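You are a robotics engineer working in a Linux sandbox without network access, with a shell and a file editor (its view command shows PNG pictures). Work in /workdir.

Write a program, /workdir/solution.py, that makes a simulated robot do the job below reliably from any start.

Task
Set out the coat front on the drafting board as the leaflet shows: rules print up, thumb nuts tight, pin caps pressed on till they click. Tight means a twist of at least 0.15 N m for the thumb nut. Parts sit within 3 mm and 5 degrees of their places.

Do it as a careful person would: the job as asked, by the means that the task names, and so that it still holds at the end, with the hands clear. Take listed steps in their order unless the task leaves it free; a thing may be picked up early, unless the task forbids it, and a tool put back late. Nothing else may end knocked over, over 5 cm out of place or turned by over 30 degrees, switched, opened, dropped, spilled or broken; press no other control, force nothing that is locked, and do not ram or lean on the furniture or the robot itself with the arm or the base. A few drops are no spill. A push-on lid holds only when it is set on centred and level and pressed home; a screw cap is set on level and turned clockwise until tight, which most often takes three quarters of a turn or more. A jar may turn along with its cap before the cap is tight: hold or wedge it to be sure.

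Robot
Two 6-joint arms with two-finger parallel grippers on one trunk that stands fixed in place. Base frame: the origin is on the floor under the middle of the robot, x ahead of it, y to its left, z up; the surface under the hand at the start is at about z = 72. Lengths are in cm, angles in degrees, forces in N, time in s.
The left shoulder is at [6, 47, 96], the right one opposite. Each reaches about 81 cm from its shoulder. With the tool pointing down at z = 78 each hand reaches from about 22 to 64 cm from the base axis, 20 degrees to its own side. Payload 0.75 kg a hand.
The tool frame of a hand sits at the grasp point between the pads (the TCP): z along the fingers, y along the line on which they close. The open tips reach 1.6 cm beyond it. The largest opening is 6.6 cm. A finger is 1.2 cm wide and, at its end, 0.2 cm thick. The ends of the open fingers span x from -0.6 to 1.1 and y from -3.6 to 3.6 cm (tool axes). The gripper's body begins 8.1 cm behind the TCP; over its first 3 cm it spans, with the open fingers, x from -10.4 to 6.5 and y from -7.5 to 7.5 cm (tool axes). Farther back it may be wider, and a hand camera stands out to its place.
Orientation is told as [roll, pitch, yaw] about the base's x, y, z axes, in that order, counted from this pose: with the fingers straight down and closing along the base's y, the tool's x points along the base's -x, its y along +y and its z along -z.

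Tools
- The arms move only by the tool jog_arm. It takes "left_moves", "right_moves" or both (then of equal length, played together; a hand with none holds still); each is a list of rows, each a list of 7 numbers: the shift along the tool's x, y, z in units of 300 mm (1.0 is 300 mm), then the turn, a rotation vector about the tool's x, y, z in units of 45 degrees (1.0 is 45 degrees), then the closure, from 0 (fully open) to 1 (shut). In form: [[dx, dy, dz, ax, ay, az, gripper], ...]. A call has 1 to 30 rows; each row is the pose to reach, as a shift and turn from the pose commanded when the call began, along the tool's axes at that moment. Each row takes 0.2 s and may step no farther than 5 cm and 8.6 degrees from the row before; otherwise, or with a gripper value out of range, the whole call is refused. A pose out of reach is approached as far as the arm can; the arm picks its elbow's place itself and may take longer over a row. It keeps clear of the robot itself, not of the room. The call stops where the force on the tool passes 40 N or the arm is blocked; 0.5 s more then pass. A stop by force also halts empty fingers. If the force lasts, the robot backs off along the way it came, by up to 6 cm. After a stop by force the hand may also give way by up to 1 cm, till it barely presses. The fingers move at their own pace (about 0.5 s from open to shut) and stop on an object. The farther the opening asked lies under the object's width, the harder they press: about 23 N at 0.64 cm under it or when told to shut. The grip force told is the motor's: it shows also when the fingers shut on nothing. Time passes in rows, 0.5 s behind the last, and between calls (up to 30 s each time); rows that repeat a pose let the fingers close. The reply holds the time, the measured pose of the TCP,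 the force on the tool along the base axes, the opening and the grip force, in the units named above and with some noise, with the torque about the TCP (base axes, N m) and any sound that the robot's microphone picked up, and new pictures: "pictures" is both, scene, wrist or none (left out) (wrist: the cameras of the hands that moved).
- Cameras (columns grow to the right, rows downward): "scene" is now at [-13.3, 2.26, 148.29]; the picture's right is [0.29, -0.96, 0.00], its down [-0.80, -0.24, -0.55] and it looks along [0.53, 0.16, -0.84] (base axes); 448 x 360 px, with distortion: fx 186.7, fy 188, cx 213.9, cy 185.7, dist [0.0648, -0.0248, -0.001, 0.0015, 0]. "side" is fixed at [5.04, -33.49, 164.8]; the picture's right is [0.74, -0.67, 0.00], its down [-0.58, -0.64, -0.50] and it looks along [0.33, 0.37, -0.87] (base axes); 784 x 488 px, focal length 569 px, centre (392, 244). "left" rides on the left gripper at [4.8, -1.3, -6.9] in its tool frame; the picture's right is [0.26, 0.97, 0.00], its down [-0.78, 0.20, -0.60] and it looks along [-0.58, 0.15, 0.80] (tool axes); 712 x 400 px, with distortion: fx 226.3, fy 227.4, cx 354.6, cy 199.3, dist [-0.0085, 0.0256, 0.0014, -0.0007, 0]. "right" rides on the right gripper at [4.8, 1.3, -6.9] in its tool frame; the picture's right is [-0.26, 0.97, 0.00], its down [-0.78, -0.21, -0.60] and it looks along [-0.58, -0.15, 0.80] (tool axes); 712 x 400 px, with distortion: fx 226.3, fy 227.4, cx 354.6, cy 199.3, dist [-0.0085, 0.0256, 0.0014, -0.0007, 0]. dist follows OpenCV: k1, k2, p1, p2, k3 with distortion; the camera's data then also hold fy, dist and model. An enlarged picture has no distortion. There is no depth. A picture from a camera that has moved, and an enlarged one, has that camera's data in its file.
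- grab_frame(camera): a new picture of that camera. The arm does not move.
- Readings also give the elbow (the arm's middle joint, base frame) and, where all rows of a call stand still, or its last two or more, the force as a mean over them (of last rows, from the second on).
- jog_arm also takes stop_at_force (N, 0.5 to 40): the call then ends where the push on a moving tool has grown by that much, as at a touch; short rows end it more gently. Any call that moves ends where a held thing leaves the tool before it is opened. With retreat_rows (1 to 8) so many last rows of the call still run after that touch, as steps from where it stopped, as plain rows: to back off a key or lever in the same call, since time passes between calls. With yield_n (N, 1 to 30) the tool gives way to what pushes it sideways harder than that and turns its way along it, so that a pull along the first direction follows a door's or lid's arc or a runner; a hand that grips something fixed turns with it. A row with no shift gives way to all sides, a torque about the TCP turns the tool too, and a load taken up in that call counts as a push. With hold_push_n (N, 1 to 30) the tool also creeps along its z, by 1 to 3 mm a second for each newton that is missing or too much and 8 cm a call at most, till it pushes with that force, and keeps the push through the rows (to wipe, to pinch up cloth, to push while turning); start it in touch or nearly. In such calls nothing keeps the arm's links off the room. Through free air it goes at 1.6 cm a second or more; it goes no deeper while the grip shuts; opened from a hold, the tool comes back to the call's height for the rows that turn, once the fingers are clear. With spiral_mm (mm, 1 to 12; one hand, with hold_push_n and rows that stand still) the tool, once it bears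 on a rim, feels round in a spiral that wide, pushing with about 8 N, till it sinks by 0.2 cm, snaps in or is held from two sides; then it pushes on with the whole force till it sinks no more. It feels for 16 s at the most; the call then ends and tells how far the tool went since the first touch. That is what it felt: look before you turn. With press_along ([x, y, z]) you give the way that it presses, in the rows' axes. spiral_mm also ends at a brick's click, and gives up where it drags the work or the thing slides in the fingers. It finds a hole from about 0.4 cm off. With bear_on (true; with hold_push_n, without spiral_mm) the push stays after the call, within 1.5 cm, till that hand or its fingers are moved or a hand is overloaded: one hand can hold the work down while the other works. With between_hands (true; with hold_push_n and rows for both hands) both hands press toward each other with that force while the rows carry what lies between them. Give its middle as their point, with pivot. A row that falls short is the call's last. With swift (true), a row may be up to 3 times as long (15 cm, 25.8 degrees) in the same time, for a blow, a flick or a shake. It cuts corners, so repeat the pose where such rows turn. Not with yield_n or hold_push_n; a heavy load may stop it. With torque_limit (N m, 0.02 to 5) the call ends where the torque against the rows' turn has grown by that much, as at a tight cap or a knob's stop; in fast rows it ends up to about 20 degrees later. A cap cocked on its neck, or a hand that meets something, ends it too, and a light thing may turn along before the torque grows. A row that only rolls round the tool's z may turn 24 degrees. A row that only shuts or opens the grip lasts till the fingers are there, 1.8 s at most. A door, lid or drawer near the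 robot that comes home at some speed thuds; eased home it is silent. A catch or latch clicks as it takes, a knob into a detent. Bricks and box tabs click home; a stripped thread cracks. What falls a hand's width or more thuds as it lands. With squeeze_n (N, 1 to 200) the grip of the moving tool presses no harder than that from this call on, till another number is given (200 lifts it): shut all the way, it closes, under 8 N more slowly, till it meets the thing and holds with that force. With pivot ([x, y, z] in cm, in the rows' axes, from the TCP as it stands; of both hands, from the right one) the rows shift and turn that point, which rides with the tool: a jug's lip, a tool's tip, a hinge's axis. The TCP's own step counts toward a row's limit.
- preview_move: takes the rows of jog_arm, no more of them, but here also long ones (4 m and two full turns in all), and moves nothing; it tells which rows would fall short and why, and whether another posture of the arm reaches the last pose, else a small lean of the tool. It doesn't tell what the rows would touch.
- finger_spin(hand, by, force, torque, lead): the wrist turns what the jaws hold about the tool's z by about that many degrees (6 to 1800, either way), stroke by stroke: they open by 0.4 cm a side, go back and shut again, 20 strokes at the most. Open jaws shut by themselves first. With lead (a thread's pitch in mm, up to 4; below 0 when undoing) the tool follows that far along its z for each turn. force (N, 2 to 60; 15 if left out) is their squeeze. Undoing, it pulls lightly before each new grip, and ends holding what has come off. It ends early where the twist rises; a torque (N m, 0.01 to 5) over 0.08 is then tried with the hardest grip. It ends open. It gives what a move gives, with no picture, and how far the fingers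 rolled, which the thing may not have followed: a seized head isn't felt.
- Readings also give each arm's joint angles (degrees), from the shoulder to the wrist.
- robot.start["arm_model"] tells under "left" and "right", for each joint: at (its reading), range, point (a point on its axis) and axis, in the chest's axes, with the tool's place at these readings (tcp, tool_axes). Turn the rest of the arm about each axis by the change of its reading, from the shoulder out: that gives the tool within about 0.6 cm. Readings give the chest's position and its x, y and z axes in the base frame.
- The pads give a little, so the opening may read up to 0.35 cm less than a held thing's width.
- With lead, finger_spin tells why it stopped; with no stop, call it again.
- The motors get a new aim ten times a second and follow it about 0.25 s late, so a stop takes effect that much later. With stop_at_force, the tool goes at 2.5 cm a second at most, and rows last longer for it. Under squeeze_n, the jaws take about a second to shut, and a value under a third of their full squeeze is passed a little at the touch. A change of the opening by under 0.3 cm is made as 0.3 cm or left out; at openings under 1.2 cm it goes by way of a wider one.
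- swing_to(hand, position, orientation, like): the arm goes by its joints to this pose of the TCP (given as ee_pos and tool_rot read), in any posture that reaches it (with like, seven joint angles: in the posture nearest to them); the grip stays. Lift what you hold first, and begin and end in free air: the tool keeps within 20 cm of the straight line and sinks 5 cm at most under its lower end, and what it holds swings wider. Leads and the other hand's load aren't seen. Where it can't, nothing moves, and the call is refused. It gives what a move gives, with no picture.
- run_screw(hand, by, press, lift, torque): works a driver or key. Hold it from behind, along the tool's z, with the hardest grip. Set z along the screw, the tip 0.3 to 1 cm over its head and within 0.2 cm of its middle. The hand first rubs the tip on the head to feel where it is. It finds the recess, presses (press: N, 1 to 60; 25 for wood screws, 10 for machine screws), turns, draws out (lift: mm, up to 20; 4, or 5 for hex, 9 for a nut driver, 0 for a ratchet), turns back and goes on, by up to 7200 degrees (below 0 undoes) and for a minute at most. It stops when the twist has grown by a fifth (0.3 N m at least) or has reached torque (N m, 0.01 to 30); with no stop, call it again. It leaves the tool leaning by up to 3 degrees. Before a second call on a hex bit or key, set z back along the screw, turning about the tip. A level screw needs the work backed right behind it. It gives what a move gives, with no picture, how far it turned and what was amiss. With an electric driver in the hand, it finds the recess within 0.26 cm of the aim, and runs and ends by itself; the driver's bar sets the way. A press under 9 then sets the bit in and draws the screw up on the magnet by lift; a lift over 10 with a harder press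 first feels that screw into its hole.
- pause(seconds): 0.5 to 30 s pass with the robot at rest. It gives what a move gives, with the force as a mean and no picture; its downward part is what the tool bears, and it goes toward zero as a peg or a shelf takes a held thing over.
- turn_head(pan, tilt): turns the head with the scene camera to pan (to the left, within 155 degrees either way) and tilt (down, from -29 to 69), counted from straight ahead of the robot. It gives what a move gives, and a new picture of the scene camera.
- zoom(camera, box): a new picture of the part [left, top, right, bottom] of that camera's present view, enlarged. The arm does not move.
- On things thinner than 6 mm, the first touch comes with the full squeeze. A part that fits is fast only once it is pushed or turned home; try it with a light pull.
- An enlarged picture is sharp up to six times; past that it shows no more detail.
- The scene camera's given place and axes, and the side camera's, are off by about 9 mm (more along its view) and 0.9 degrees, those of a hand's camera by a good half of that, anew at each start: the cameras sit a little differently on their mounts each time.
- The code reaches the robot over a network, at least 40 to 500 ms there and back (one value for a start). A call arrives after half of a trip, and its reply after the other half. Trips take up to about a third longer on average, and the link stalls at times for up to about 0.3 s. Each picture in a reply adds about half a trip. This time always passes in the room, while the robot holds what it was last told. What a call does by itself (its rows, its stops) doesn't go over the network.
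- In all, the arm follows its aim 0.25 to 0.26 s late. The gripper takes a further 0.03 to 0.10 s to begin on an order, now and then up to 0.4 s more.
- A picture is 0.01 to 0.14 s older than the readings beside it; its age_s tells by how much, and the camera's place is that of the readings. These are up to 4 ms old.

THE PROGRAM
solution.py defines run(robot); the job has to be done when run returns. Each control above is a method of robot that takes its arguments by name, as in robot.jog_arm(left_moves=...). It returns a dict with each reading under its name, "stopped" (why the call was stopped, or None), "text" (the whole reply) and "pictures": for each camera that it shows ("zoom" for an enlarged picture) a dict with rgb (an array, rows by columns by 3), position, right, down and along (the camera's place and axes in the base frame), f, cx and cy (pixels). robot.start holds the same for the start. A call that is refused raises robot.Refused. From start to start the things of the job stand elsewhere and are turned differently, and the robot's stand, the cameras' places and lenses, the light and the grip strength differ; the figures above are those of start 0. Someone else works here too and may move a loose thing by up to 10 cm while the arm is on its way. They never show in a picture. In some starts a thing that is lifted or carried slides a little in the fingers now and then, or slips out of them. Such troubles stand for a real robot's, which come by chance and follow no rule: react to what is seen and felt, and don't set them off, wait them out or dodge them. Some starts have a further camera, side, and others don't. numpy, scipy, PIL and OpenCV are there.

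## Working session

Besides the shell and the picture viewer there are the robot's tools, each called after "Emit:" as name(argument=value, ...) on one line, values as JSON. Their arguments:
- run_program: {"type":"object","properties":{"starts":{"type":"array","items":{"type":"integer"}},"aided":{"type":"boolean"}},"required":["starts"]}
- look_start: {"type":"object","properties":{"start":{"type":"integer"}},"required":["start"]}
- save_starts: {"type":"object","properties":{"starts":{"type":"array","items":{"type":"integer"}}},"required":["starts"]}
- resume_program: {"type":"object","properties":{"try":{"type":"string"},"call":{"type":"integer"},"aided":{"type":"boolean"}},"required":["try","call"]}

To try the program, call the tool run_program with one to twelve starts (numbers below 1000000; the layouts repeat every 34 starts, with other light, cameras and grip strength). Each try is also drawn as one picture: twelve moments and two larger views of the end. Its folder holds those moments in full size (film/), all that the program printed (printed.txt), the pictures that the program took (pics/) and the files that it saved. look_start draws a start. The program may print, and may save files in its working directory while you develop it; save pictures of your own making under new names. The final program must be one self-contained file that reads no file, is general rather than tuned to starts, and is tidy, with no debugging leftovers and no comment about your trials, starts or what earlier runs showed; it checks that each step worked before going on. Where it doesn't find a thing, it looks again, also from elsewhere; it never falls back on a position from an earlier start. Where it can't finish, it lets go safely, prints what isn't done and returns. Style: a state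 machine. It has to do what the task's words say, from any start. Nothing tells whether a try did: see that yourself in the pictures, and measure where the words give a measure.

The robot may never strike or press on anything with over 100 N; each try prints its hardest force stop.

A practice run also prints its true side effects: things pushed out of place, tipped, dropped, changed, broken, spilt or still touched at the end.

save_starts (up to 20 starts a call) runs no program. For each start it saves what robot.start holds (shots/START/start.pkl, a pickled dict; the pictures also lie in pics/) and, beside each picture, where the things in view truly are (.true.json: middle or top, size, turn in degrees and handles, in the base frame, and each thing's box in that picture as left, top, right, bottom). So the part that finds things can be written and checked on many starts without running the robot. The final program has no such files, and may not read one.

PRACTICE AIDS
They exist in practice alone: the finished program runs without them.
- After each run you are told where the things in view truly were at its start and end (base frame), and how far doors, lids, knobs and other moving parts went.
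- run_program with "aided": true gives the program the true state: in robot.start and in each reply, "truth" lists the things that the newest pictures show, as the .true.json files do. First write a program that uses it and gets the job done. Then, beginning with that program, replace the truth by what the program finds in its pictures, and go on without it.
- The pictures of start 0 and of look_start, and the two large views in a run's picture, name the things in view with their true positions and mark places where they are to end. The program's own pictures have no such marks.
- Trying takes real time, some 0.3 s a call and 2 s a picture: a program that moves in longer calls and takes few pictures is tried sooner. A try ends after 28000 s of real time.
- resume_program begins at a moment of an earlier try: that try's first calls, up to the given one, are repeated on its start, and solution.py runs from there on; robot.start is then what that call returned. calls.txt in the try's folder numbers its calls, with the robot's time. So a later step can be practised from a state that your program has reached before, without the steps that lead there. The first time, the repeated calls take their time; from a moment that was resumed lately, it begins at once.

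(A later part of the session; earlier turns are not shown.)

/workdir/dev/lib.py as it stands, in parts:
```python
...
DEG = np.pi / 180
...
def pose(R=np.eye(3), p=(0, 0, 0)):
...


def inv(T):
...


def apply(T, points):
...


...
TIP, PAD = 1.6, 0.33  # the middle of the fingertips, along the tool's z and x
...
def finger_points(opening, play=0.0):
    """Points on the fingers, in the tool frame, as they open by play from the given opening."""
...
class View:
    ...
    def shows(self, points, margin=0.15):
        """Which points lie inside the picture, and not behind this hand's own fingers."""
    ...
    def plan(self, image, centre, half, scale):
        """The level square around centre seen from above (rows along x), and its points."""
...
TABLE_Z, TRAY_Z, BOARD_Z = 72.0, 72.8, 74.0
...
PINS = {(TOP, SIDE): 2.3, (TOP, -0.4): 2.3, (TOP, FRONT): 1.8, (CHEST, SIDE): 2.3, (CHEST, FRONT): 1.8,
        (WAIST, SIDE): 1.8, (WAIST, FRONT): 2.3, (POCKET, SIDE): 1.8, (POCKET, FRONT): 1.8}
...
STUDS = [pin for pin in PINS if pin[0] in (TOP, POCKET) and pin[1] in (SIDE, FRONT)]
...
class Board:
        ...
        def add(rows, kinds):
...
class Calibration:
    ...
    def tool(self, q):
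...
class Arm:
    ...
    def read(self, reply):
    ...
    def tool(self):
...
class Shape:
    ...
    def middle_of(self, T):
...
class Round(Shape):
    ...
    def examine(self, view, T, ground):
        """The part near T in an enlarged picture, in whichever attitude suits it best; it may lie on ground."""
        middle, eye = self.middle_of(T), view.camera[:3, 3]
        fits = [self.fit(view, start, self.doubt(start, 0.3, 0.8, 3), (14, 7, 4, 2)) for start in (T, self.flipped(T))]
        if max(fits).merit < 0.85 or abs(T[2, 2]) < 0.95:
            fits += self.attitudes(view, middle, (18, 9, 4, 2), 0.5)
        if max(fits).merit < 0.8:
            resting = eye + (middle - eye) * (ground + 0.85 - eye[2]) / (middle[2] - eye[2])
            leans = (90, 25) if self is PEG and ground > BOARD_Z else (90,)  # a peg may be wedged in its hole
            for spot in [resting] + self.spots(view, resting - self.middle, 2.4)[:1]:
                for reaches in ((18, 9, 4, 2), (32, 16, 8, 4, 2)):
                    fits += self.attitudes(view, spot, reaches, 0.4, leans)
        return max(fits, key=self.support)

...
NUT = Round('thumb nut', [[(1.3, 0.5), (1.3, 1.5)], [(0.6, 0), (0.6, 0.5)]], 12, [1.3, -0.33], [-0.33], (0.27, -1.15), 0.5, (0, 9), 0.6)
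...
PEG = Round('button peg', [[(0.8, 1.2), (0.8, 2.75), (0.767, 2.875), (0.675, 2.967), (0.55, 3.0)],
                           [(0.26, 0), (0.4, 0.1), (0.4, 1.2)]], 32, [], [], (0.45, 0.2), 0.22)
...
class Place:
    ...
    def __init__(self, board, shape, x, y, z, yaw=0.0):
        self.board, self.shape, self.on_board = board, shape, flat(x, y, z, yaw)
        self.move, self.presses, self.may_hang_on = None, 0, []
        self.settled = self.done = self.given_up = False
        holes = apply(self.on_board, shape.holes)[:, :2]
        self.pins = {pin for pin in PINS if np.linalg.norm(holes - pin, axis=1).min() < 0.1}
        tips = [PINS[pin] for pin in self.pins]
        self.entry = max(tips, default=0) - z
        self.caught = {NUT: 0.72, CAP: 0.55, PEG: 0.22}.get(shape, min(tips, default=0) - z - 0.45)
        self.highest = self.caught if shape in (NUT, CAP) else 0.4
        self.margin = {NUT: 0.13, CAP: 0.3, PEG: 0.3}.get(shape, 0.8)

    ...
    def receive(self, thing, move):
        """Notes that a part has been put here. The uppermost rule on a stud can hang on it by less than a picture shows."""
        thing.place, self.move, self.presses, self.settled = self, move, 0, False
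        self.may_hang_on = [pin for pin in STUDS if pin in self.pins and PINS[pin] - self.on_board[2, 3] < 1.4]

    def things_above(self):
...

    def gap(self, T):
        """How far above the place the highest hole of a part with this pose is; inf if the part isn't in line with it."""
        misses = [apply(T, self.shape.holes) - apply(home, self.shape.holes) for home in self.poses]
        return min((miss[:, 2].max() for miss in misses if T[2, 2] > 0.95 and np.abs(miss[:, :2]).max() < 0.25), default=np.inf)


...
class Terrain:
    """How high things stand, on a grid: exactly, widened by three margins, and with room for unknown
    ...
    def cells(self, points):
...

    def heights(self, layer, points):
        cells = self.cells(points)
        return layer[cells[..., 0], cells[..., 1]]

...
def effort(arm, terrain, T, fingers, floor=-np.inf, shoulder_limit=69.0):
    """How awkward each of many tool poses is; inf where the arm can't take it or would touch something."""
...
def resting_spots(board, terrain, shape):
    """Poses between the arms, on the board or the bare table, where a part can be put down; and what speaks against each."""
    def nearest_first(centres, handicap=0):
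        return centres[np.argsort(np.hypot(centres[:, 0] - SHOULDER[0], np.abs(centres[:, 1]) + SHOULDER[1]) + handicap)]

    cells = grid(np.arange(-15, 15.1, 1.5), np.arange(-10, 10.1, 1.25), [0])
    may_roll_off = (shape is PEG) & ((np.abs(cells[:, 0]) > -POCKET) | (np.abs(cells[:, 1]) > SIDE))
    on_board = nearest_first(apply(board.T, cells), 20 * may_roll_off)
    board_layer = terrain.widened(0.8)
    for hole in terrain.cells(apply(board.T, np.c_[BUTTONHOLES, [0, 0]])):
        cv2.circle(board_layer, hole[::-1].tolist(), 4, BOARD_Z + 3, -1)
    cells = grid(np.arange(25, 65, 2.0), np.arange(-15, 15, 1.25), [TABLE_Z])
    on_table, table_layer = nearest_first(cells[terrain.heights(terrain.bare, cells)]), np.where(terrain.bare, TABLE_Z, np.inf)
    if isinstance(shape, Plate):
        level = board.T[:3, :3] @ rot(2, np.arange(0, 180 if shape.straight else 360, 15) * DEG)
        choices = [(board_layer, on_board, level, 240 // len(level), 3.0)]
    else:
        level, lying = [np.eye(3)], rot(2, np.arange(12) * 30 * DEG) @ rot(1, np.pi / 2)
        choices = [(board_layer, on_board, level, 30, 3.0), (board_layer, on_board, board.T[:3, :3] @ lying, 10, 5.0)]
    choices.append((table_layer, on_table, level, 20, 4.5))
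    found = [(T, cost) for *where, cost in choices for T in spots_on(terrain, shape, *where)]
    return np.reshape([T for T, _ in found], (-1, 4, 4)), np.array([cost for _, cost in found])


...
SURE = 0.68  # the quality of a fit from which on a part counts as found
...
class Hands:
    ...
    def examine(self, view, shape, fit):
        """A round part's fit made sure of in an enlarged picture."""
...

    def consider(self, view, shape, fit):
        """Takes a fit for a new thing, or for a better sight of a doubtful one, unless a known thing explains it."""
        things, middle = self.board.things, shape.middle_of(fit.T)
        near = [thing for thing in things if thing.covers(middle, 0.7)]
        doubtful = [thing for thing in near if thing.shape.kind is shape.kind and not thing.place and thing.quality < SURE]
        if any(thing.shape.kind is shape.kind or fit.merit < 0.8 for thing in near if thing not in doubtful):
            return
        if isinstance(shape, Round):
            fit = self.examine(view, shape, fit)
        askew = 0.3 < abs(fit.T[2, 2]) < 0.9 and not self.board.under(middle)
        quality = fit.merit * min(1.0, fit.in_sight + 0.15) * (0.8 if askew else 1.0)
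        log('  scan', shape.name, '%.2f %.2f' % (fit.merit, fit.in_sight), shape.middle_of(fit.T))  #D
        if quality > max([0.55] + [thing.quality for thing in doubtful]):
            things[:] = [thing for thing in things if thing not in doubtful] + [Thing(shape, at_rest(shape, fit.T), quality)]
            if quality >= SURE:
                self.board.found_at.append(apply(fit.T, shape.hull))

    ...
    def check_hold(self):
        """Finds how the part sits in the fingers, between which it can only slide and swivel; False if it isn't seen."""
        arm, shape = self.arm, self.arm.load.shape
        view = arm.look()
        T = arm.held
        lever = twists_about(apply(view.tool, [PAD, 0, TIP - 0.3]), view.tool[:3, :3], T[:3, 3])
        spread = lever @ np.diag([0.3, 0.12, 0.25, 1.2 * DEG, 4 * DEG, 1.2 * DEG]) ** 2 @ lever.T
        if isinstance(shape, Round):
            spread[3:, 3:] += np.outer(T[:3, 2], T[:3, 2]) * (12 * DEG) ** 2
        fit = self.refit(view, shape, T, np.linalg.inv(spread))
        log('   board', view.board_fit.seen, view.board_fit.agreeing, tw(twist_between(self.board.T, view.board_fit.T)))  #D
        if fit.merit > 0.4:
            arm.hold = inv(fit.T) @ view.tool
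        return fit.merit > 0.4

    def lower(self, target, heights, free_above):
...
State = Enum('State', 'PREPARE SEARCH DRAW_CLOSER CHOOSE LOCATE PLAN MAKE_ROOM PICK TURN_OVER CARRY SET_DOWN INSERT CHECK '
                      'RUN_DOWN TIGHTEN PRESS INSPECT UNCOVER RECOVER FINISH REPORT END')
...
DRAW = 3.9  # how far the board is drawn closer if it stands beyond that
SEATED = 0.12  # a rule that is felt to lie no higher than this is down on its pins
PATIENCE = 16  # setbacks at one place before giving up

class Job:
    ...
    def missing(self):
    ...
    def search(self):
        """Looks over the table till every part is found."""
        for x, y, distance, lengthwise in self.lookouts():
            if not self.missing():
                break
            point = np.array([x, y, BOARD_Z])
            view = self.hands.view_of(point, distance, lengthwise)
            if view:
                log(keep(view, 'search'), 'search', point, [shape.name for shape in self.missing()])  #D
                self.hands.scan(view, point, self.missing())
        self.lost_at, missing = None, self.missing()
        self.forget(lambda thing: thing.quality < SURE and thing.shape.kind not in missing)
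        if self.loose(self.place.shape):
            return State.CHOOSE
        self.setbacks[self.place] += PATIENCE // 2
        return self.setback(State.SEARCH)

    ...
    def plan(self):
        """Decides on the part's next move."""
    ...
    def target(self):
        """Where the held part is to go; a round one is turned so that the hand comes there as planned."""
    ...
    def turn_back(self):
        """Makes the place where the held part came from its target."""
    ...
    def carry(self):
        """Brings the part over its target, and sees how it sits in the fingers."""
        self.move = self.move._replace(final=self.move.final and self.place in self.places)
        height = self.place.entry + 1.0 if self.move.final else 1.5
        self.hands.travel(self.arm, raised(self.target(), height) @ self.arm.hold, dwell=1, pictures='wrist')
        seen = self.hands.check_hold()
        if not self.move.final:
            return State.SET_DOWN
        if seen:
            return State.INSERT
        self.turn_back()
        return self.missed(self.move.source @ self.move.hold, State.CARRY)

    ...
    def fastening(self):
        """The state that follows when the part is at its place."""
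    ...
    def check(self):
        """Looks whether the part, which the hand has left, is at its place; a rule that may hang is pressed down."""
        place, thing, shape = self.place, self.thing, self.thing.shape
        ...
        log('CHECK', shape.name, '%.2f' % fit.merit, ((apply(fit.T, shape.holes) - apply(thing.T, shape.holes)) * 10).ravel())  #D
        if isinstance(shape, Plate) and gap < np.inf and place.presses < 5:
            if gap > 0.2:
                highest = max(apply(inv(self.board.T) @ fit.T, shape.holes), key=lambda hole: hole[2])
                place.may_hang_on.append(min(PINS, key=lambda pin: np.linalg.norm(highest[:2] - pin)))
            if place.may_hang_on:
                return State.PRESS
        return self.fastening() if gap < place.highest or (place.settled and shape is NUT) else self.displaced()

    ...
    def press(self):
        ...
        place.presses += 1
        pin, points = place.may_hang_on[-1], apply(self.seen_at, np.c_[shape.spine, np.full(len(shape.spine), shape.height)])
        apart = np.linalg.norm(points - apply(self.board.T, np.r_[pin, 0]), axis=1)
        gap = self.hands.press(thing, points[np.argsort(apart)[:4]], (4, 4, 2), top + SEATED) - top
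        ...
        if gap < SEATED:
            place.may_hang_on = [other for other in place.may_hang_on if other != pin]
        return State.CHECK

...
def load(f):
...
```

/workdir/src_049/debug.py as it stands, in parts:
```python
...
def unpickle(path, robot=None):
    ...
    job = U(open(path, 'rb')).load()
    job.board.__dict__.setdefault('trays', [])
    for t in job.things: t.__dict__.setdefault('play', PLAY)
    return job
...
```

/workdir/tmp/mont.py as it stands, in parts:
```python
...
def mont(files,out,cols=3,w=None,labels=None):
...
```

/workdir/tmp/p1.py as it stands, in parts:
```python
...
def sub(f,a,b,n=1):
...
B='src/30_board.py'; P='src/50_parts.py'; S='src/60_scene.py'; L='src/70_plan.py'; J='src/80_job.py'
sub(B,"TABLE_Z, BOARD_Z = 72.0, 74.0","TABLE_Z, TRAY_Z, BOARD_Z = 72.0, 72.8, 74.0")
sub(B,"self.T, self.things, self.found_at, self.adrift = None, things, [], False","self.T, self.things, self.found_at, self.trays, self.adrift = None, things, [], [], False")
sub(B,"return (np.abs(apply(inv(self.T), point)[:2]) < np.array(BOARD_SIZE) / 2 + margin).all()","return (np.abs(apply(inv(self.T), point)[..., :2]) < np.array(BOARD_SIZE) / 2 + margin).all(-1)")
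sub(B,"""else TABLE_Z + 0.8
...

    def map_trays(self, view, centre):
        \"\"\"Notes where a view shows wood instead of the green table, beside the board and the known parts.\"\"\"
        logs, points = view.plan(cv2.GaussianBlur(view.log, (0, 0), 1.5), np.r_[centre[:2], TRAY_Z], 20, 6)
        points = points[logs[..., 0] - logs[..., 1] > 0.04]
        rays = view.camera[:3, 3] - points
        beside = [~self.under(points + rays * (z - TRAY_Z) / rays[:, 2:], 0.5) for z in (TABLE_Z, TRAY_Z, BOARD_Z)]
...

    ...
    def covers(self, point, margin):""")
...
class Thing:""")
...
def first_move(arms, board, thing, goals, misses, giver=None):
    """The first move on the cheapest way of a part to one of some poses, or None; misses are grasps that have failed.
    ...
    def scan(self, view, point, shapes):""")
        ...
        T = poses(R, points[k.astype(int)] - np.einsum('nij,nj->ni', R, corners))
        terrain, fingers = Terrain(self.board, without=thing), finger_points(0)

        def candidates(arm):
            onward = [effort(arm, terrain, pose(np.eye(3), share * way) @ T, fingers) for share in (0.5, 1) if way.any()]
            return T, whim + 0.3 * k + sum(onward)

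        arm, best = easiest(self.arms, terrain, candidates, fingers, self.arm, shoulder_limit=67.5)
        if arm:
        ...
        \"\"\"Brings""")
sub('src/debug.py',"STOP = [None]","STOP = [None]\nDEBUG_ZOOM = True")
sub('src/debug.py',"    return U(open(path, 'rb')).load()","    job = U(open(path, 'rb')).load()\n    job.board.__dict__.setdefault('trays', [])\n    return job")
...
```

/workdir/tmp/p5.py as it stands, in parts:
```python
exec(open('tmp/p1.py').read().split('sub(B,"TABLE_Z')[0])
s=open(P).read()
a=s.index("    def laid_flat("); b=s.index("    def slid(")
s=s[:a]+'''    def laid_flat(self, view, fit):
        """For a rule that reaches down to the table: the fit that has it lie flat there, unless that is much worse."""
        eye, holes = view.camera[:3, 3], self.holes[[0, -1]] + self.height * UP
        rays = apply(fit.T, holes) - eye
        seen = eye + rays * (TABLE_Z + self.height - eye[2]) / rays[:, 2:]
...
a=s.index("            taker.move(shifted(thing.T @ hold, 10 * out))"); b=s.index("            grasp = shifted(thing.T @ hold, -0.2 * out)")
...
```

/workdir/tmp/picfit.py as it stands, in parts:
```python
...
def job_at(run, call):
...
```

```bash
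cd /workdir; cat > tmp/sp1.py <<'E'
import sys,time,re; sys.path[:0]=['tmp']
from picfit import *
import lib
# where the fingertips stood, in the board's frame, at each push on the pocket rule
for run in sorted(glob.glob('runs/042*')+glob.glob('runs/050*')):
    run=run[5:]; L=open(f'runs/{run}/out.txt').read().splitlines()
    try: mv=pickle.load(open(f'runs/{run}/moves.pkl','rb'))
    except Exception: continue
    for i,l in enumerate(L):
        if 'checkpoint' in l and ' PRESS ' in l and 'pocket' in l and ('push' in L[i+2] or 'MISHAP' in L[i+2]):
            call=int(l.split()[3]); t=float(l.split()[5])
            try: job=job_at(run,call)
            except Exception as e: print(run,e); continue
            m=[m for m in mv if m[8]>t and not m[7]][0]
            arm=[a for a in job.hands.arms if a.name==m[0]][0]
            T=inv(job.board.T)@arm.calibration.tool(m[3])
            print(run,call,'tip',apply(T,[PAD,0,TIP]),'x',T[:3,0],'z',T[:3,2],'SPIKE' if 'MISHAP' in L[i+2] else '', m[3]/DEG)
E
timeout 300 python3 tmp/sp1.py 2>&1 | tail -40
```

```text
042_start40 360 tip [-12.44  -4.12   1.02] x [-0.95  0.3   0.  ] z [-0. -0. -1.]  [-29.56  22.85 122.72  -1.28  35.11  80.59]
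042_start40 371 tip [-12.39   3.95   1.1 ] x [ 0.05 -1.    0.09] z [ 0.   -0.09 -1.  ]  [-22.7   34.23  99.93  -3.67  50.99 -20.99]
042_start41 381 tip [-12.37  -4.03   0.99] x [-0.99  0.16 -0.  ] z [ 0. -0. -1.]  [-23.06  23.25 122.14   0.07  37.18  77.37]
042_start41 392 tip [-12.48   4.13   0.96] x [-0.99  0.17  0.  ] z [-0.  0. -1.]  [-18.69  32.38 103.76   0.36  46.31  81.74]
042_start49 366 tip [-12.44  -4.     0.99] x [-0.29 -0.96 -0.  ] z [-0.  0. -1.]  [-32.7   30.91 106.63   1.88  40.26 -11.73]
042_start49 377 tip [-12.34   4.29   1.01] x [-0.92 -0.39 -0.  ] z [-0.    0.01 -1.  ]  [-28.58  41.08  86.09   1.99  50.4   42.57]
042_start50 362 tip [-12.54  -4.06   1.02] x [-0.09 -1.    0.  ] z [-0.01 -0.   -1.  ]  [-15.68  30.24 107.72  -2.5   42.64  -6.14]
042_start50 375 tip [-12.13   3.98   1.04] x [ 0.9  -0.42  0.08] z [ 0.08 -0.03 -1.  ]  [-11.71  41.75  84.76  -8.65  55.48 -68.6 ]
042_start51 368 tip [-12.61  -3.85   1.22] x [ 0.4  -0.92  0.  ] z [-0. -0. -1.]  [-20.18  22.55 122.54  -3.45  33.65 -39.24]
042_start51 379 tip [-12.58   3.83   1.03] x [-0.28 -0.96  0.08] z [-0.02 -0.08 -1.  ]  [-17.22  34.39  99.7   -3.46  49.43   3.52]
042_start56 395 tip [-12.59  -4.     0.97] x [-0.97 -0.23 -0.  ] z [ 0.  0. -1.]  [-17.84  30.37 107.88   2.92  41.3   60.9 ]
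042_start56 406 tip [-12.53   3.77   1.04] x [ 0.05 -0.99  0.09] z [ 0.   -0.09 -1.  ] SPIKE [-14.61  44.14  80.22   1.49  60.31 -14.92]
042_start56 414 tip [-12.38   4.02   0.99] x [-0.12 -0.99 -0.  ] z [-0.  0. -1.]  [-15.38  41.57  85.25   3.05  52.91  -6.52]
042_start57 446 tip [-12.37  -3.94   0.96] x [-0.81 -0.58 -0.01] z [ 0.    0.01 -1.  ]  [-38.    28.6  111.17   1.99  39.58  14.07]
042_start57 459 tip [-12.43   3.8    0.99] x [ 0.26 -0.96  0.09] z [ 0.02 -0.08 -1.  ]  [-29.03  38.34  91.8   -2.77  52.92 -43.59]
042_start68 324 tip [-11.69  -4.13   1.21] x [-0.96  0.07 -0.26] z [ 0.26 -0.02 -0.96]  [ 47.83  57.73  53.98   7.49  55.59 -36.39]
042_start68 338 tip [-12.65   3.97   1.06] x [-0.96 -0.27  0.  ] z [-0. -0. -1.]  [ 57.18  56.67  55.05  -2.74  68.24 -42.03]
042_start72 374 tip [-11.74  -4.33   1.52] x [-0.67  0.46 -0.58] z [ 0.48 -0.33 -0.81]  [ 42.21  62.25  49.96   9.53  34.02 -15.84]
042_start72 386 tip [-11.98   4.     1.19] x [-0.91  0.24 -0.35] z [ 0.34 -0.09 -0.94]  [ 46.52  60.38  49.14  11.55  53.31 -30.87]
042_start76 422 tip [-12.35  -4.2    1.21] x [-0.99  0.14 -0.01] z [ 0.01 -0.01 -1.  ]  [-41.71  32.37 102.95  -0.14  46.6  -30.8 ]
042_start76 434 tip [-12.64  -4.17   1.23] x [-0.99  0.14  0.08] z [-0.08  0.01 -1.  ]  [-40.61  34.44  99.06  -3.51  53.01 -27.69]
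042_start76 445 tip [-12.3    4.08   0.98] x [-1.   -0.03 -0.  ] z [ 0. -0. -1.]  [-31.97  26.79 114.78   0.03  40.54 -30.97]
042_start81 387 tip [-12.8   -3.97   1.01] x [-0.99 -0.14  0.09] z [-0.09 -0.01 -1.  ]  [-26.04  21.36 126.28   7.7   36.1   50.07]
042_start81 402 tip [-12.42   4.38   0.99] x [-0.95 -0.3  -0.01] z [ 0.    0.01 -1.  ]  [-18.51  28.96 110.63   0.47  40.5   54.14]
050_start74 386 tip [-12.4   -3.96   1.23] x [-0.99  0.13 -0.01] z [ 0.01  0.   -1.  ]  [-29.33  22.57 122.47  -1.71  35.35  71.47]
050_start74 404 tip [-12.24  -4.01   1.22] x [-0.93 -0.37 -0.  ] z [ 0.  0. -1.]  [-29.5   22.75 122.13  -1.51  35.49  41.84]
050_start74 416 tip [-12.38  -4.02   1.22] x [-0.85 -0.53  0.  ] z [-0. -0. -1.]  [-29.31  22.84 121.94  -1.29  35.91  31.84]
050_start74 430 tip [-12.31  -3.94   1.23] x [-0.85 -0.53  0.  ] z [-0. -0. -1.]  [-29.4   22.9  121.76  -1.14  35.98  31.62]
050_start74 442 tip [-12.69  -4.19   1.25] x [-0.93 -0.37  0.08] z [-0.08 -0.03 -1.  ]  [-31.08  24.08 119.7    3.7   40.51  36.18]
050_start98 397 tip [-12.52   3.98   1.28] x [ 0.16 -0.98  0.08] z [ 0.02 -0.08 -1.  ] SPIKE [-15.19  38.55  90.62  -7.95  54.42 -23.77]
```

```bash
cd /workdir; ls runs/050_start74 | head -20; grep -E "checkpoint.*(RUN_DOWN|TIGHTEN)|sunk to|^plan.*final.* 1\. +\]|^plan.*final.*1\.5 *\]" runs/050_start74/out.txt | cut -c1-110 | head -70; echo; for f in runs/03[2-9]*/out.txt runs/04[0-7]*/out.txt runs/050*/out.txt; do awk -v f=$f '/checkpoint.*TIGHTEN/{t=1} /sunk to/{last=$3} /checkpoint.*CHOOSE/{if(t){s=s" "last}; t=0} END{if(s!="")print f, s}' $f; done
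```

```text
calls.txt
ck
film
film.png
moves.pkl
out.txt
pics
printed.txt
solution.py
text.txt
v
plan left final [ 3.2  -3.45  1.  ] tilts [0, 0] hold [-4.18  0.    1.55] sweep 0 [0.94 0.46 0.48 0.  ]
plan left final [7.8 6.5 1. ] tilts [5, 5] hold [-1.72 -3.36  1.57] sweep 0 [0.31 0.18 0.13 0.  ]
plan left final [13.5  6.5  1.5] tilts [15, 15] hold [-0.    0.    2.29] sweep 150 [1.93 0.59 1.34 0.  ]
== checkpoint call 580 t 1105.7 RUN_DOWN 8 thumb nut
  sunk to 5.47 mm, idle 0, merit 0.97 0.0
  sunk to 3.11 mm, idle 0, merit 0.91 0.0
  sunk to 1.52 mm, idle 0, merit 0.92 0.0
  sunk to 1.25 mm, idle 150, merit 0.95 0.0
plan right final [13.5 -6.5  1. ] tilts [0, 0] hold [0.33 0.   2.25] sweep 180 [0.95 0.   0.95 0.  ]
== checkpoint call 700 t 1385.9 RUN_DOWN 8 thumb nut
  sunk to 5.20 mm, idle 0, merit 0.93 0.0
  sunk to 2.15 mm, idle 0, merit 0.92 0.0
  sunk to 1.16 mm, idle 0, merit 0.91 0.0
plan left final [-12.5   6.5   1. ] tilts [0, 0] hold [0.33 0.   2.25] sweep 180 [0.69 0.   0.69 0.  ]
== checkpoint call 794 t 1643.4 RUN_DOWN 8 thumb nut
  sunk to 5.23 mm, idle 0, merit 0.88 0.0
  sunk to 2.67 mm, idle 0, merit 0.86 0.0
  sunk to 1.31 mm, idle 0, merit 0.84 0.0
plan left final [-12.5  -6.5   1. ] tilts [0, 0] hold [0.33 0.   2.25] sweep 180 [0.76 0.   0.76 0.  ]
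== checkpoint call 890 t 1910.8 RUN_DOWN 8 thumb nut
  sunk to 4.55 mm, idle 0, merit 0.92 0.0
  sunk to 1.55 mm, idle 0, merit 0.87 0.0
  sunk to 1.06 mm, idle 0, merit 0.82 0.0
== checkpoint call 949 t 2095.0 TIGHTEN 8 thumb nut
  sunk to 0.58 mm, idle 0, merit 0.93 1.0
  sunk to 0.54 mm, idle 14, merit 0.97 2.0
== checkpoint call 977 t 2162.4 TIGHTEN 9 thumb nut
  sunk to 0.22 mm, idle 0, merit 0.95 0.0
  sunk to 0.08 mm, idle 49, merit 0.97 1.0
  sunk to -0.08 mm, idle 0, merit 0.96 2.0
== checkpoint call 1012 t 2242.1 TIGHTEN 10 thumb nut
  sunk to 0.31 mm, idle 0, merit 0.92 0.0
  sunk to 0.24 mm, idle 8, merit 0.87 1.0
  sunk to 0.04 mm, idle 27, merit 0.86 2.0
== checkpoint call 1047 t 2322.9 TIGHTEN 11 thumb nut
  sunk to 0.09 mm, idle 0, merit 0.86 0.0
  sunk to -0.72 mm, idle 0, merit 0.91 0.0
  sunk to -0.60 mm, idle 54, merit 0.93 1.0
  sunk to 0.05 mm, idle 67, merit 0.78 2.0
plan left final [13.5 -0.4  1.5] tilts [10, 10] hold [0.11 0.   2.14] sweep 0 [0.86 0.25 0.61 0.  ]
plan right final [13.5 -0.4  1.5] tilts [10, 10] hold [0.11 0.   2.14] sweep 0 [1.42 0.71 0.71 0.  ]
plan left final [2.1 6.5 1.5] tilts [20, 20] hold [-0.12  0.    2.14] sweep 0 [1.95 0.73 1.22 0.  ]
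plan left final [2.1 6.5 1.5] tilts [20, 20] hold [-0.12  0.    2.14] sweep 0 [2.91 1.69 1.22 0.  ]
plan left final [-7.1  6.5  1. ] tilts [0, 0] hold [0.33 0.   2.1 ] sweep 0 [0.38 0.02 0.36 0.  ]
plan right final [ 2.1 -6.5  1. ] tilts [30, 30] hold [-0.34  0.    2.1 ] sweep 0 [3.85 1.71 2.14 0.  ]
plan left final [-7.1 -6.5  1.5] tilts [0, 0] hold [0.33 0.   2.1 ] sweep 0 [0.39 0.01 0.39 0.  ]

runs/032_start0/out.txt  0.25 -0.52 0.47
runs/032_start1/out.txt  0.10 0.17 -0.11 -0.33
runs/032_start10/out.txt  0.02 0.33 0.00 -0.22
runs/032_start11/out.txt  -0.09 0.11 -0.12 -0.14
runs/032_start14/out.txt  -0.44 -0.21 -0.11 0.27
runs/032_start19/out.txt  0.22 0.29 0.47 0.28
runs/032_start2/out.txt  0.06 -0.12 0.28
runs/032_start21/out.txt  0.41 -0.03 -0.01 -0.69
runs/032_start27/out.txt  0.15
runs/032_start3/out.txt  -0.10 0.23 0.50 -0.08
runs/032_start33/out.txt  -0.13 -0.02 0.52 0.45
runs/034_start4/out.txt  0.08 -0.15 -0.06 -0.40
runs/037_start34/out.txt  0.55 2.24 0.56 -0.69
runs/037_start38/out.txt  0.01 -0.39 0.49 -0.84
runs/037_start39/out.txt  0.65 1.00 -0.79 0.22
runs/037_start43/out.txt  -0.06 -1.05 0.02 0.17
runs/037_start46/out.txt  0.86 0.11 0.34 0.39
runs/037_start54/out.txt  0.25 0.42 0.55 -0.34
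runs/037_start59/out.txt  0.29 0.15 -0.15 -0.19
runs/037_start61/out.txt  -0.34 0.57 0.00 0.30
runs/037_start63/out.txt  -0.09 -0.22 0.43 -0.61
runs/037_start66/out.txt  0.06 -0.12 -0.66 -0.21
runs/042_start40/out.txt  0.21 0.30 -0.22 -0.86
runs/042_start41/out.txt  1.29 0.16 -0.20 -0.28
runs/042_start49/out.txt  0.26 1.12 -0.08 -0.19
runs/042_start50/out.txt  -0.13 -0.40 -0.74 -0.90
runs/042_start51/out.txt  -0.11 0.55 -0.71 -0.40
runs/042_start56/out.txt  0.12 0.42 -0.25 0.70
runs/042_start57/out.txt  1.16 0.29 -0.13 -0.19
runs/042_start68/out.txt  0.29 0.37 0.60 0.21
runs/042_start72/out.txt  -0.33 -0.26 0.25 -2.33
runs/042_start76/out.txt  0.23 0.10 -0.51 -0.44
runs/042_start81/out.txt  0.78 -0.15 -0.23 -0.41
runs/047_start58/out.txt  0.40 0.13 -0.53 -0.04
runs/047_start60/out.txt  -0.06 0.13 0.11 -0.56
runs/047_start62/out.txt  -0.08 0.48 -0.65 0.15
runs/050_start102/out.txt  -0.63 -0.13 -0.06 -0.24
runs/050_start106/out.txt  -0.86 0.02 0.46 -0.55
runs/050_start65/out.txt  -0.41 0.63 -0.28 0.10
runs/050_start74/out.txt  0.54 -0.08 0.04 0.05
runs/050_start85/out.txt  -0.05 0.40 0.11 0.42
runs/050_start86/out.txt  0.02 -0.58 -0.05 -0.08
runs/050_start98/out.txt  -0.15 -0.07 0.56 0.05
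```

```bash
cd /workdir; cp -r src src_050; python3 - <<'E'
exec(open('tmp/p1.py').read().split('sub(B,"TABLE_Z')[0])
# --- presses only on rules that are seen to hang
sub(S,"""        self.move, self.presses, self.may_hang_on = None, 0, []
""","""        self.move, self.presses, self.felt_down = None, 0, set()
""")
sub(S,'''        """Notes that a part has been put here. The uppermost rule on a stud can hang on it by less than a picture shows."""
        thing.place, self.move, self.presses, self.settled = self, move, 0, False
        self.may_hang_on = [pin for pin in STUDS if pin in self.pins and PINS[pin] - self.on_board[2, 3] < 1.4]
''','''        """Notes that a part has been put here."""
        thing.place, self.move, self.settled = self, move, False
        self.presses, self.felt_down = 0, set()
''')
sub(S,'''    def gap(self, T):
        """How far above the place''','''    def highest_pin(self, T):
        """The pin on which a rule with this pose sits highest."""
        hole = max(apply(inv(self.board.T) @ T, self.shape.holes), key=lambda hole: hole[2])
        return min(PINS, key=lambda pin: np.linalg.norm(hole[:2] - pin))

    def gap(self, T):
        """How far above the place''')
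sub(J,"""        if isinstance(shape, Plate) and gap < np.inf and place.presses < 5:
            if gap > 0.2:
                highest = max(apply(inv(self.board.T) @ fit.T, shape.holes), key=lambda hole: hole[2])
                place.may_hang_on.append(min(PINS, key=lambda pin: np.linalg.norm(highest[:2] - pin)))
            if place.may_hang_on:
                return State.PRESS
""","""        if isinstance(shape, Plate) and HANGS < gap < np.inf:
            if place.highest_pin(fit.T) in place.felt_down and gap < 2 * HANGS:
                return self.fastening()
            if place.presses < 4:
                return State.PRESS
""")
sub(J,"""a rule that may hang is pressed down""","""a rule that hangs is pressed down""")
sub(J,"""SEATED = 0.12  # a rule that is felt to lie no higher than this is down on its pins
""","""HANGS = 0.3  # a rule that is seen to lie higher than this may hang on a pin
SEATED = 0.15  # one that is felt to lie no higher than this is down
""")
sub(J,"""        pin, points = place.may_hang_on[-1], apply(self.seen_at, np.c_[shape.spine, np.full(len(shape.spine), shape.height)])
""","""        pin = place.highest_pin(self.seen_at)
        points = apply(self.seen_at, np.c_[shape.spine, np.full(len(shape.spine), shape.height)])
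""")
sub(J,"""            place.may_hang_on = [other for other in place.may_hang_on if other != pin]
""","""            place.felt_down.add(pin)
""")
sub(J,"""        terrain, fingers = Terrain(self.board, without=thing), finger_points(0)

        def candidates(arm):
            onward = [effort(arm, terrain, pose(np.eye(3), share * way) @ T, fingers) for share in (0.5, 1) if way.any()]
            return T, whim + 0.3 * k + sum(onward)
""","""        terrain, fingers = Terrain(self.board, without=thing), finger_points(0)
        lengthwise = isinstance(thing.shape, Plate) * (R[:, :, 0] @ thing.T[:3, 0]) ** 2  # the tips go across a rule

        def candidates(arm):
            onward = [effort(arm, terrain, pose(np.eye(3), share * way) @ T, fingers) for share in (0.5, 1) if way.any()]
            return T, whim + 0.3 * k + lengthwise + sum(onward)
""")
# --- a part in the fingers may be in their shadow
sub(J,"""        if fit.merit > 0.4:
            arm.hold = inv(fit.T) @ view.tool
        return fit.merit > 0.4
""","""        seen = fit.merit > 0.4 or (fit.merit > 0.25 and fit.share > 0.75)  # the hand's shadow may hide its colour
        if seen:
            arm.hold = inv(fit.T) @ view.tool
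        return seen
""")
sub(J,"""        if seen:
            return State.INSERT
        self.turn_back()""","""        if seen or len(self.misses) > 1:
            return State.INSERT
        self.turn_back()""")
# --- a nut that leans on an edge; a fit that has moved onto a known thing
sub(P,"""            leans = (90, 25) if self is PEG and ground > BOARD_Z else (90,)  # a peg may be wedged in its hole
""","""            may_lean = self is NUT or (self is PEG and ground > BOARD_Z)  # on an edge, or wedged in its hole
            leans = (90, 27) if may_lean else (90,)
""")
sub(J,'''    def consider(self, view, shape, fit):
        """Takes a fit for a new thing, or for a better sight of a doubtful one, unless a known thing explains it."""
        things, middle = self.board.things, shape.middle_of(fit.T)
        near = [thing for thing in things if thing.covers(middle, 0.7)]
        doubtful = [thing for thing in near if thing.shape.kind is shape.kind and not thing.place and thing.quality < SURE]
        if any(thing.shape.kind is shape.kind or fit.merit < 0.8 for thing in near if thing not in doubtful):
            return
        if isinstance(shape, Round):
            fit = self.examine(view, shape, fit)
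''','''    def consider(self, view, shape, fit):
        """Takes a fit for a new thing, or for a better sight of a doubtful one, unless a known thing explains it."""
        things, middle = self.board.things, shape.middle_of(fit.T)
        near = [thing for thing in things if thing.covers(middle, 0.7)]
        doubtful = [thing for thing in near if thing.shape.kind is shape.kind and not thing.place and thing.quality < SURE]
        if any(thing.shape.kind is shape.kind or fit.merit < 0.8 for thing in near if thing not in doubtful):
            return
        if isinstance(shape, Round):
            fit = self.examine(view, shape, fit)
            if any(thing.shape is shape and np.linalg.norm(thing.middle - shape.middle_of(fit.T)) < 1.3 * shape.radius
                   for thing in things if thing not in doubtful):
                return
''')
# --- only table that was seen green is bare
sub(B,'''    def map_trays(self, view, centre):
        """Notes where a view shows wood instead of the green table, beside the board and the known parts."""
        logs, points = view.plan(cv2.GaussianBlur(view.log, (0, 0), 1.5), np.r_[centre[:2], TRAY_Z], 20, 6)
        points = points[logs[..., 0] - logs[..., 1] > 0.04]
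''','''    def map_table(self, view, centre):
        """Notes where a view shows the green table."""
        logs, points = view.plan(cv2.GaussianBlur(view.log, (0, 0), 1.5), np.r_[centre[:2], TABLE_Z], 24, 6)
        points = points[logs[..., 0] - logs[..., 1] < -0.06]
        self.table.append(points[view.shows(points, 0.4)])

    def map_trays(self, view, centre):
        """Notes where a view shows wood instead of the green table, beside the board and the known parts."""
        logs, points = view.plan(cv2.GaussianBlur(view.log, (0, 0), 1.5), np.r_[centre[:2], TRAY_Z], 20, 6)
        points = points[logs[..., 0] - logs[..., 1] > 0.04]
''')
sub(B,"""        self.T, self.things, self.found_at, self.trays, self.adrift = None, things, [], [], False
""","""        self.T, self.things, self.adrift = None, things, False
        self.found_at, self.trays, self.table = [], [], []  # points on parts as they were found, on wood, on the table
""")
sub(J,"""                self.hands.scan(view, point, self.missing())
""","""                self.board.map_table(view, point)
                self.hands.scan(view, point, self.missing())
""")
sub(L,"""    on_table, table_layer = nearest_first(cells[terrain.heights(terrain.bare, cells)]), np.where(terrain.bare, TABLE_Z, np.inf)
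""","""    bare = terrain.bare & terrain.well_within(board.table)
    on_table, table_layer = nearest_first(cells[terrain.heights(bare, cells)]), np.where(bare, TABLE_Z, np.inf)
""")
sub(S,'''    def heights(self, layer, points):''','''    def well_within(self, clouds):
        """The cells that clouds of points cover, with a margin all round."""
        covered = np.zeros(self.SIZE, np.uint8)
        for cloud in clouds:
            covered[tuple(self.cells(cloud).T)] = 1
        return cv2.distanceTransform(cv2.dilate(covered, np.ones((3, 3))), cv2.DIST_L2, 3) * self.CELL > 1.2

    def heights(self, layer, points):''')
sub('src/debug.py',"""    job.board.__dict__.setdefault('trays', [])
""","""    job.board.__dict__.setdefault('trays', []); job.board.__dict__.setdefault('table', [])
    for p in job.places: p.__dict__.setdefault('felt_down', set())
""")
E
python3 build.py; cat > tmp/tb1.py <<'E'
import sys,time,re; sys.path[:0]=['tmp']
from picfit import *
from mont import mont
ims=[]
for run in ("050_start90","042_start76","042_start56","050_start106"):
    L=open(f'runs/{run}/out.txt').read().splitlines()
    calls=[int(L[i-1].split()[3]) for i,l in enumerate(L) if l.startswith('plan') and 'transfer' in l and ('-2.  ]' in l or run=="050_start106")]
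    table=None
    for call in calls[:5:1 if len(calls)<3 else 2]+calls[5:][-1:]:
        job=job_at(run,call)
        if table is None:
            for l in L[:130]:
                m=re.match(r'(\d+) search \[([^\]]*)\]',l)
                if m: job.board.map_table(load(f'runs/{run}/v/{int(m[1]):04d}_search.pkl'),np.array(m[2].split(),float))
            table=job.board.table
            T=Terrain(job.board,without=job.thing); w=T.well_within(table)
            im=cv2.cvtColor(np.clip((T.exact-72)*60,0,255).astype(np.uint8),cv2.COLOR_GRAY2BGR); im[w]//=2; im[w,1]+=70; im[T.bare&~w]=(0,0,255); im[T.bare&w]=(0,255,0)
            ims.append(im[60:420,100:760][::-1,::-1].copy())
        job.board.table=table
        m=first_move(job.hands.arms,job.board,job.thing,job.place.poses,[])
        print(run,call,job.thing.shape.name,m and (m.arm.name,m.final,m.target[:3,3],(job.board.T@m.target)[:3,3],np.array(first_move.note)))
mont(ims,'tmp/m1.png',2,900,list('abcd'))
job=job_at("050_start90",844)
for n in (157,159,162,164):
    v=load(glob.glob(f'runs/050_start90/v/{n:04d}*')[0]); t=time.time(); f=NUT.examine(v,v.inputs[0][5],TRAY_Z); print(n,'%.2f'%f.merit,NUT.middle_of(f.T),f.T[:3,2],time.time()-t)
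for n in (215,216,220,227,232,237,242):
    v=load(glob.glob(f'runs/050_start106/v/{n:04d}*')[0]); _,T,prior,reaches,anchor,*_=v.inputs[0]; f=PEG.fit(v,T,prior,reaches,anchor); print(n,'%.2f %.2f'%(f.merit,f.share),np.array(f.parts))
E
timeout 500 python3 tmp/tb1.py 2>&1 | tail -40
```

```text
2566 lines
050_start90 811 thumb nut ('right', np.False_, array([ 10.5, -10. ,   0. ]), array([38.13, 13.06, 74.  ]), array([7.58, 1.5 , 2.38, 3.7 ]))
042_start76 225 chest rule ('right', np.False_, array([ -7.42, -18.56,  -2.  ]), array([40.99,  3.74, 72.  ]), array([5.52, 0.34, 0.4 , 4.78]))
042_start76 363 pocket rule ('right', np.False_, array([ -7.42, -18.56,  -2.  ]), array([40.99,  3.74, 72.  ]), array([5.47, 0.28, 0.4 , 4.79]))
042_start76 741 thumb nut ('right', np.False_, array([-13.33, -21.24,  -2.  ]), array([35.  ,  1.25, 72.  ]), array([6.35, 0.03, 0.05, 6.27]))
042_start76 1572 pin cap ('right', np.False_, array([-15.29, -22.55,  -2.  ]), array([33.,  0., 72.]), array([4.9 , 0.02, 0.01, 4.87]))
042_start56 1284 pin cap ('right', np.False_, array([ 15., -10.,   0.]), array([37.11,  8.44, 74.  ]), array([5.2 , 0.72, 0.96, 3.52]))
050_start106 218 chest rule ('right', np.False_, array([-12.01,   9.99,   0.  ]), array([40.88,  2.26, 74.  ]), array([4.69, 0.61, 0.48, 3.59]))
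050_start106 559 armhole template ('right', np.False_, array([-12.56,   8.68,   0.  ]), array([42.14,  1.6 , 74.  ]), array([3.82, 0.12, 0.35, 3.36]))
050_start106 1137 thumb nut ('right', np.False_, array([-15.,  10.,   0.]), array([40.62, -0.72, 74.  ]), array([4.23, 0.04, 0.07, 4.12]))
050_start106 1855 button peg ('right', np.False_, array([-15.,  10.,   0.]), array([40.62, -0.72, 74.  ]), array([17.65,  4.46,  7.82,  5.38]))
157 0.62 [32.46  1.46 73.26] [-0.7  -0.01  0.71] 1.810455560684204
159 0.96 [32.44  1.49 73.32] [-0.73 -0.    0.68] 1.8542442321777344
162 0.95 [32.47  1.48 73.35] [-0.73 -0.01  0.68] 1.7601020336151123
164 0.59 [32.27  1.38 74.08] [-0.38 -0.06  0.92] 1.5533623695373535
215 0.40 0.50 [0.55 0.42 0.36]
216 0.33 0.52 [0.47 0.62 0.29]
220 0.11 0.45 [0.3  0.75 0.03]
227 0.37 1.00 [0.94 0.95 0.03]
232 0.35 0.89 [0.81 0.95 0.05]
237 0.39 0.88 [0.82 0.9  0.08]
242 0.36 0.92 [0.83 0.95 0.06]
```

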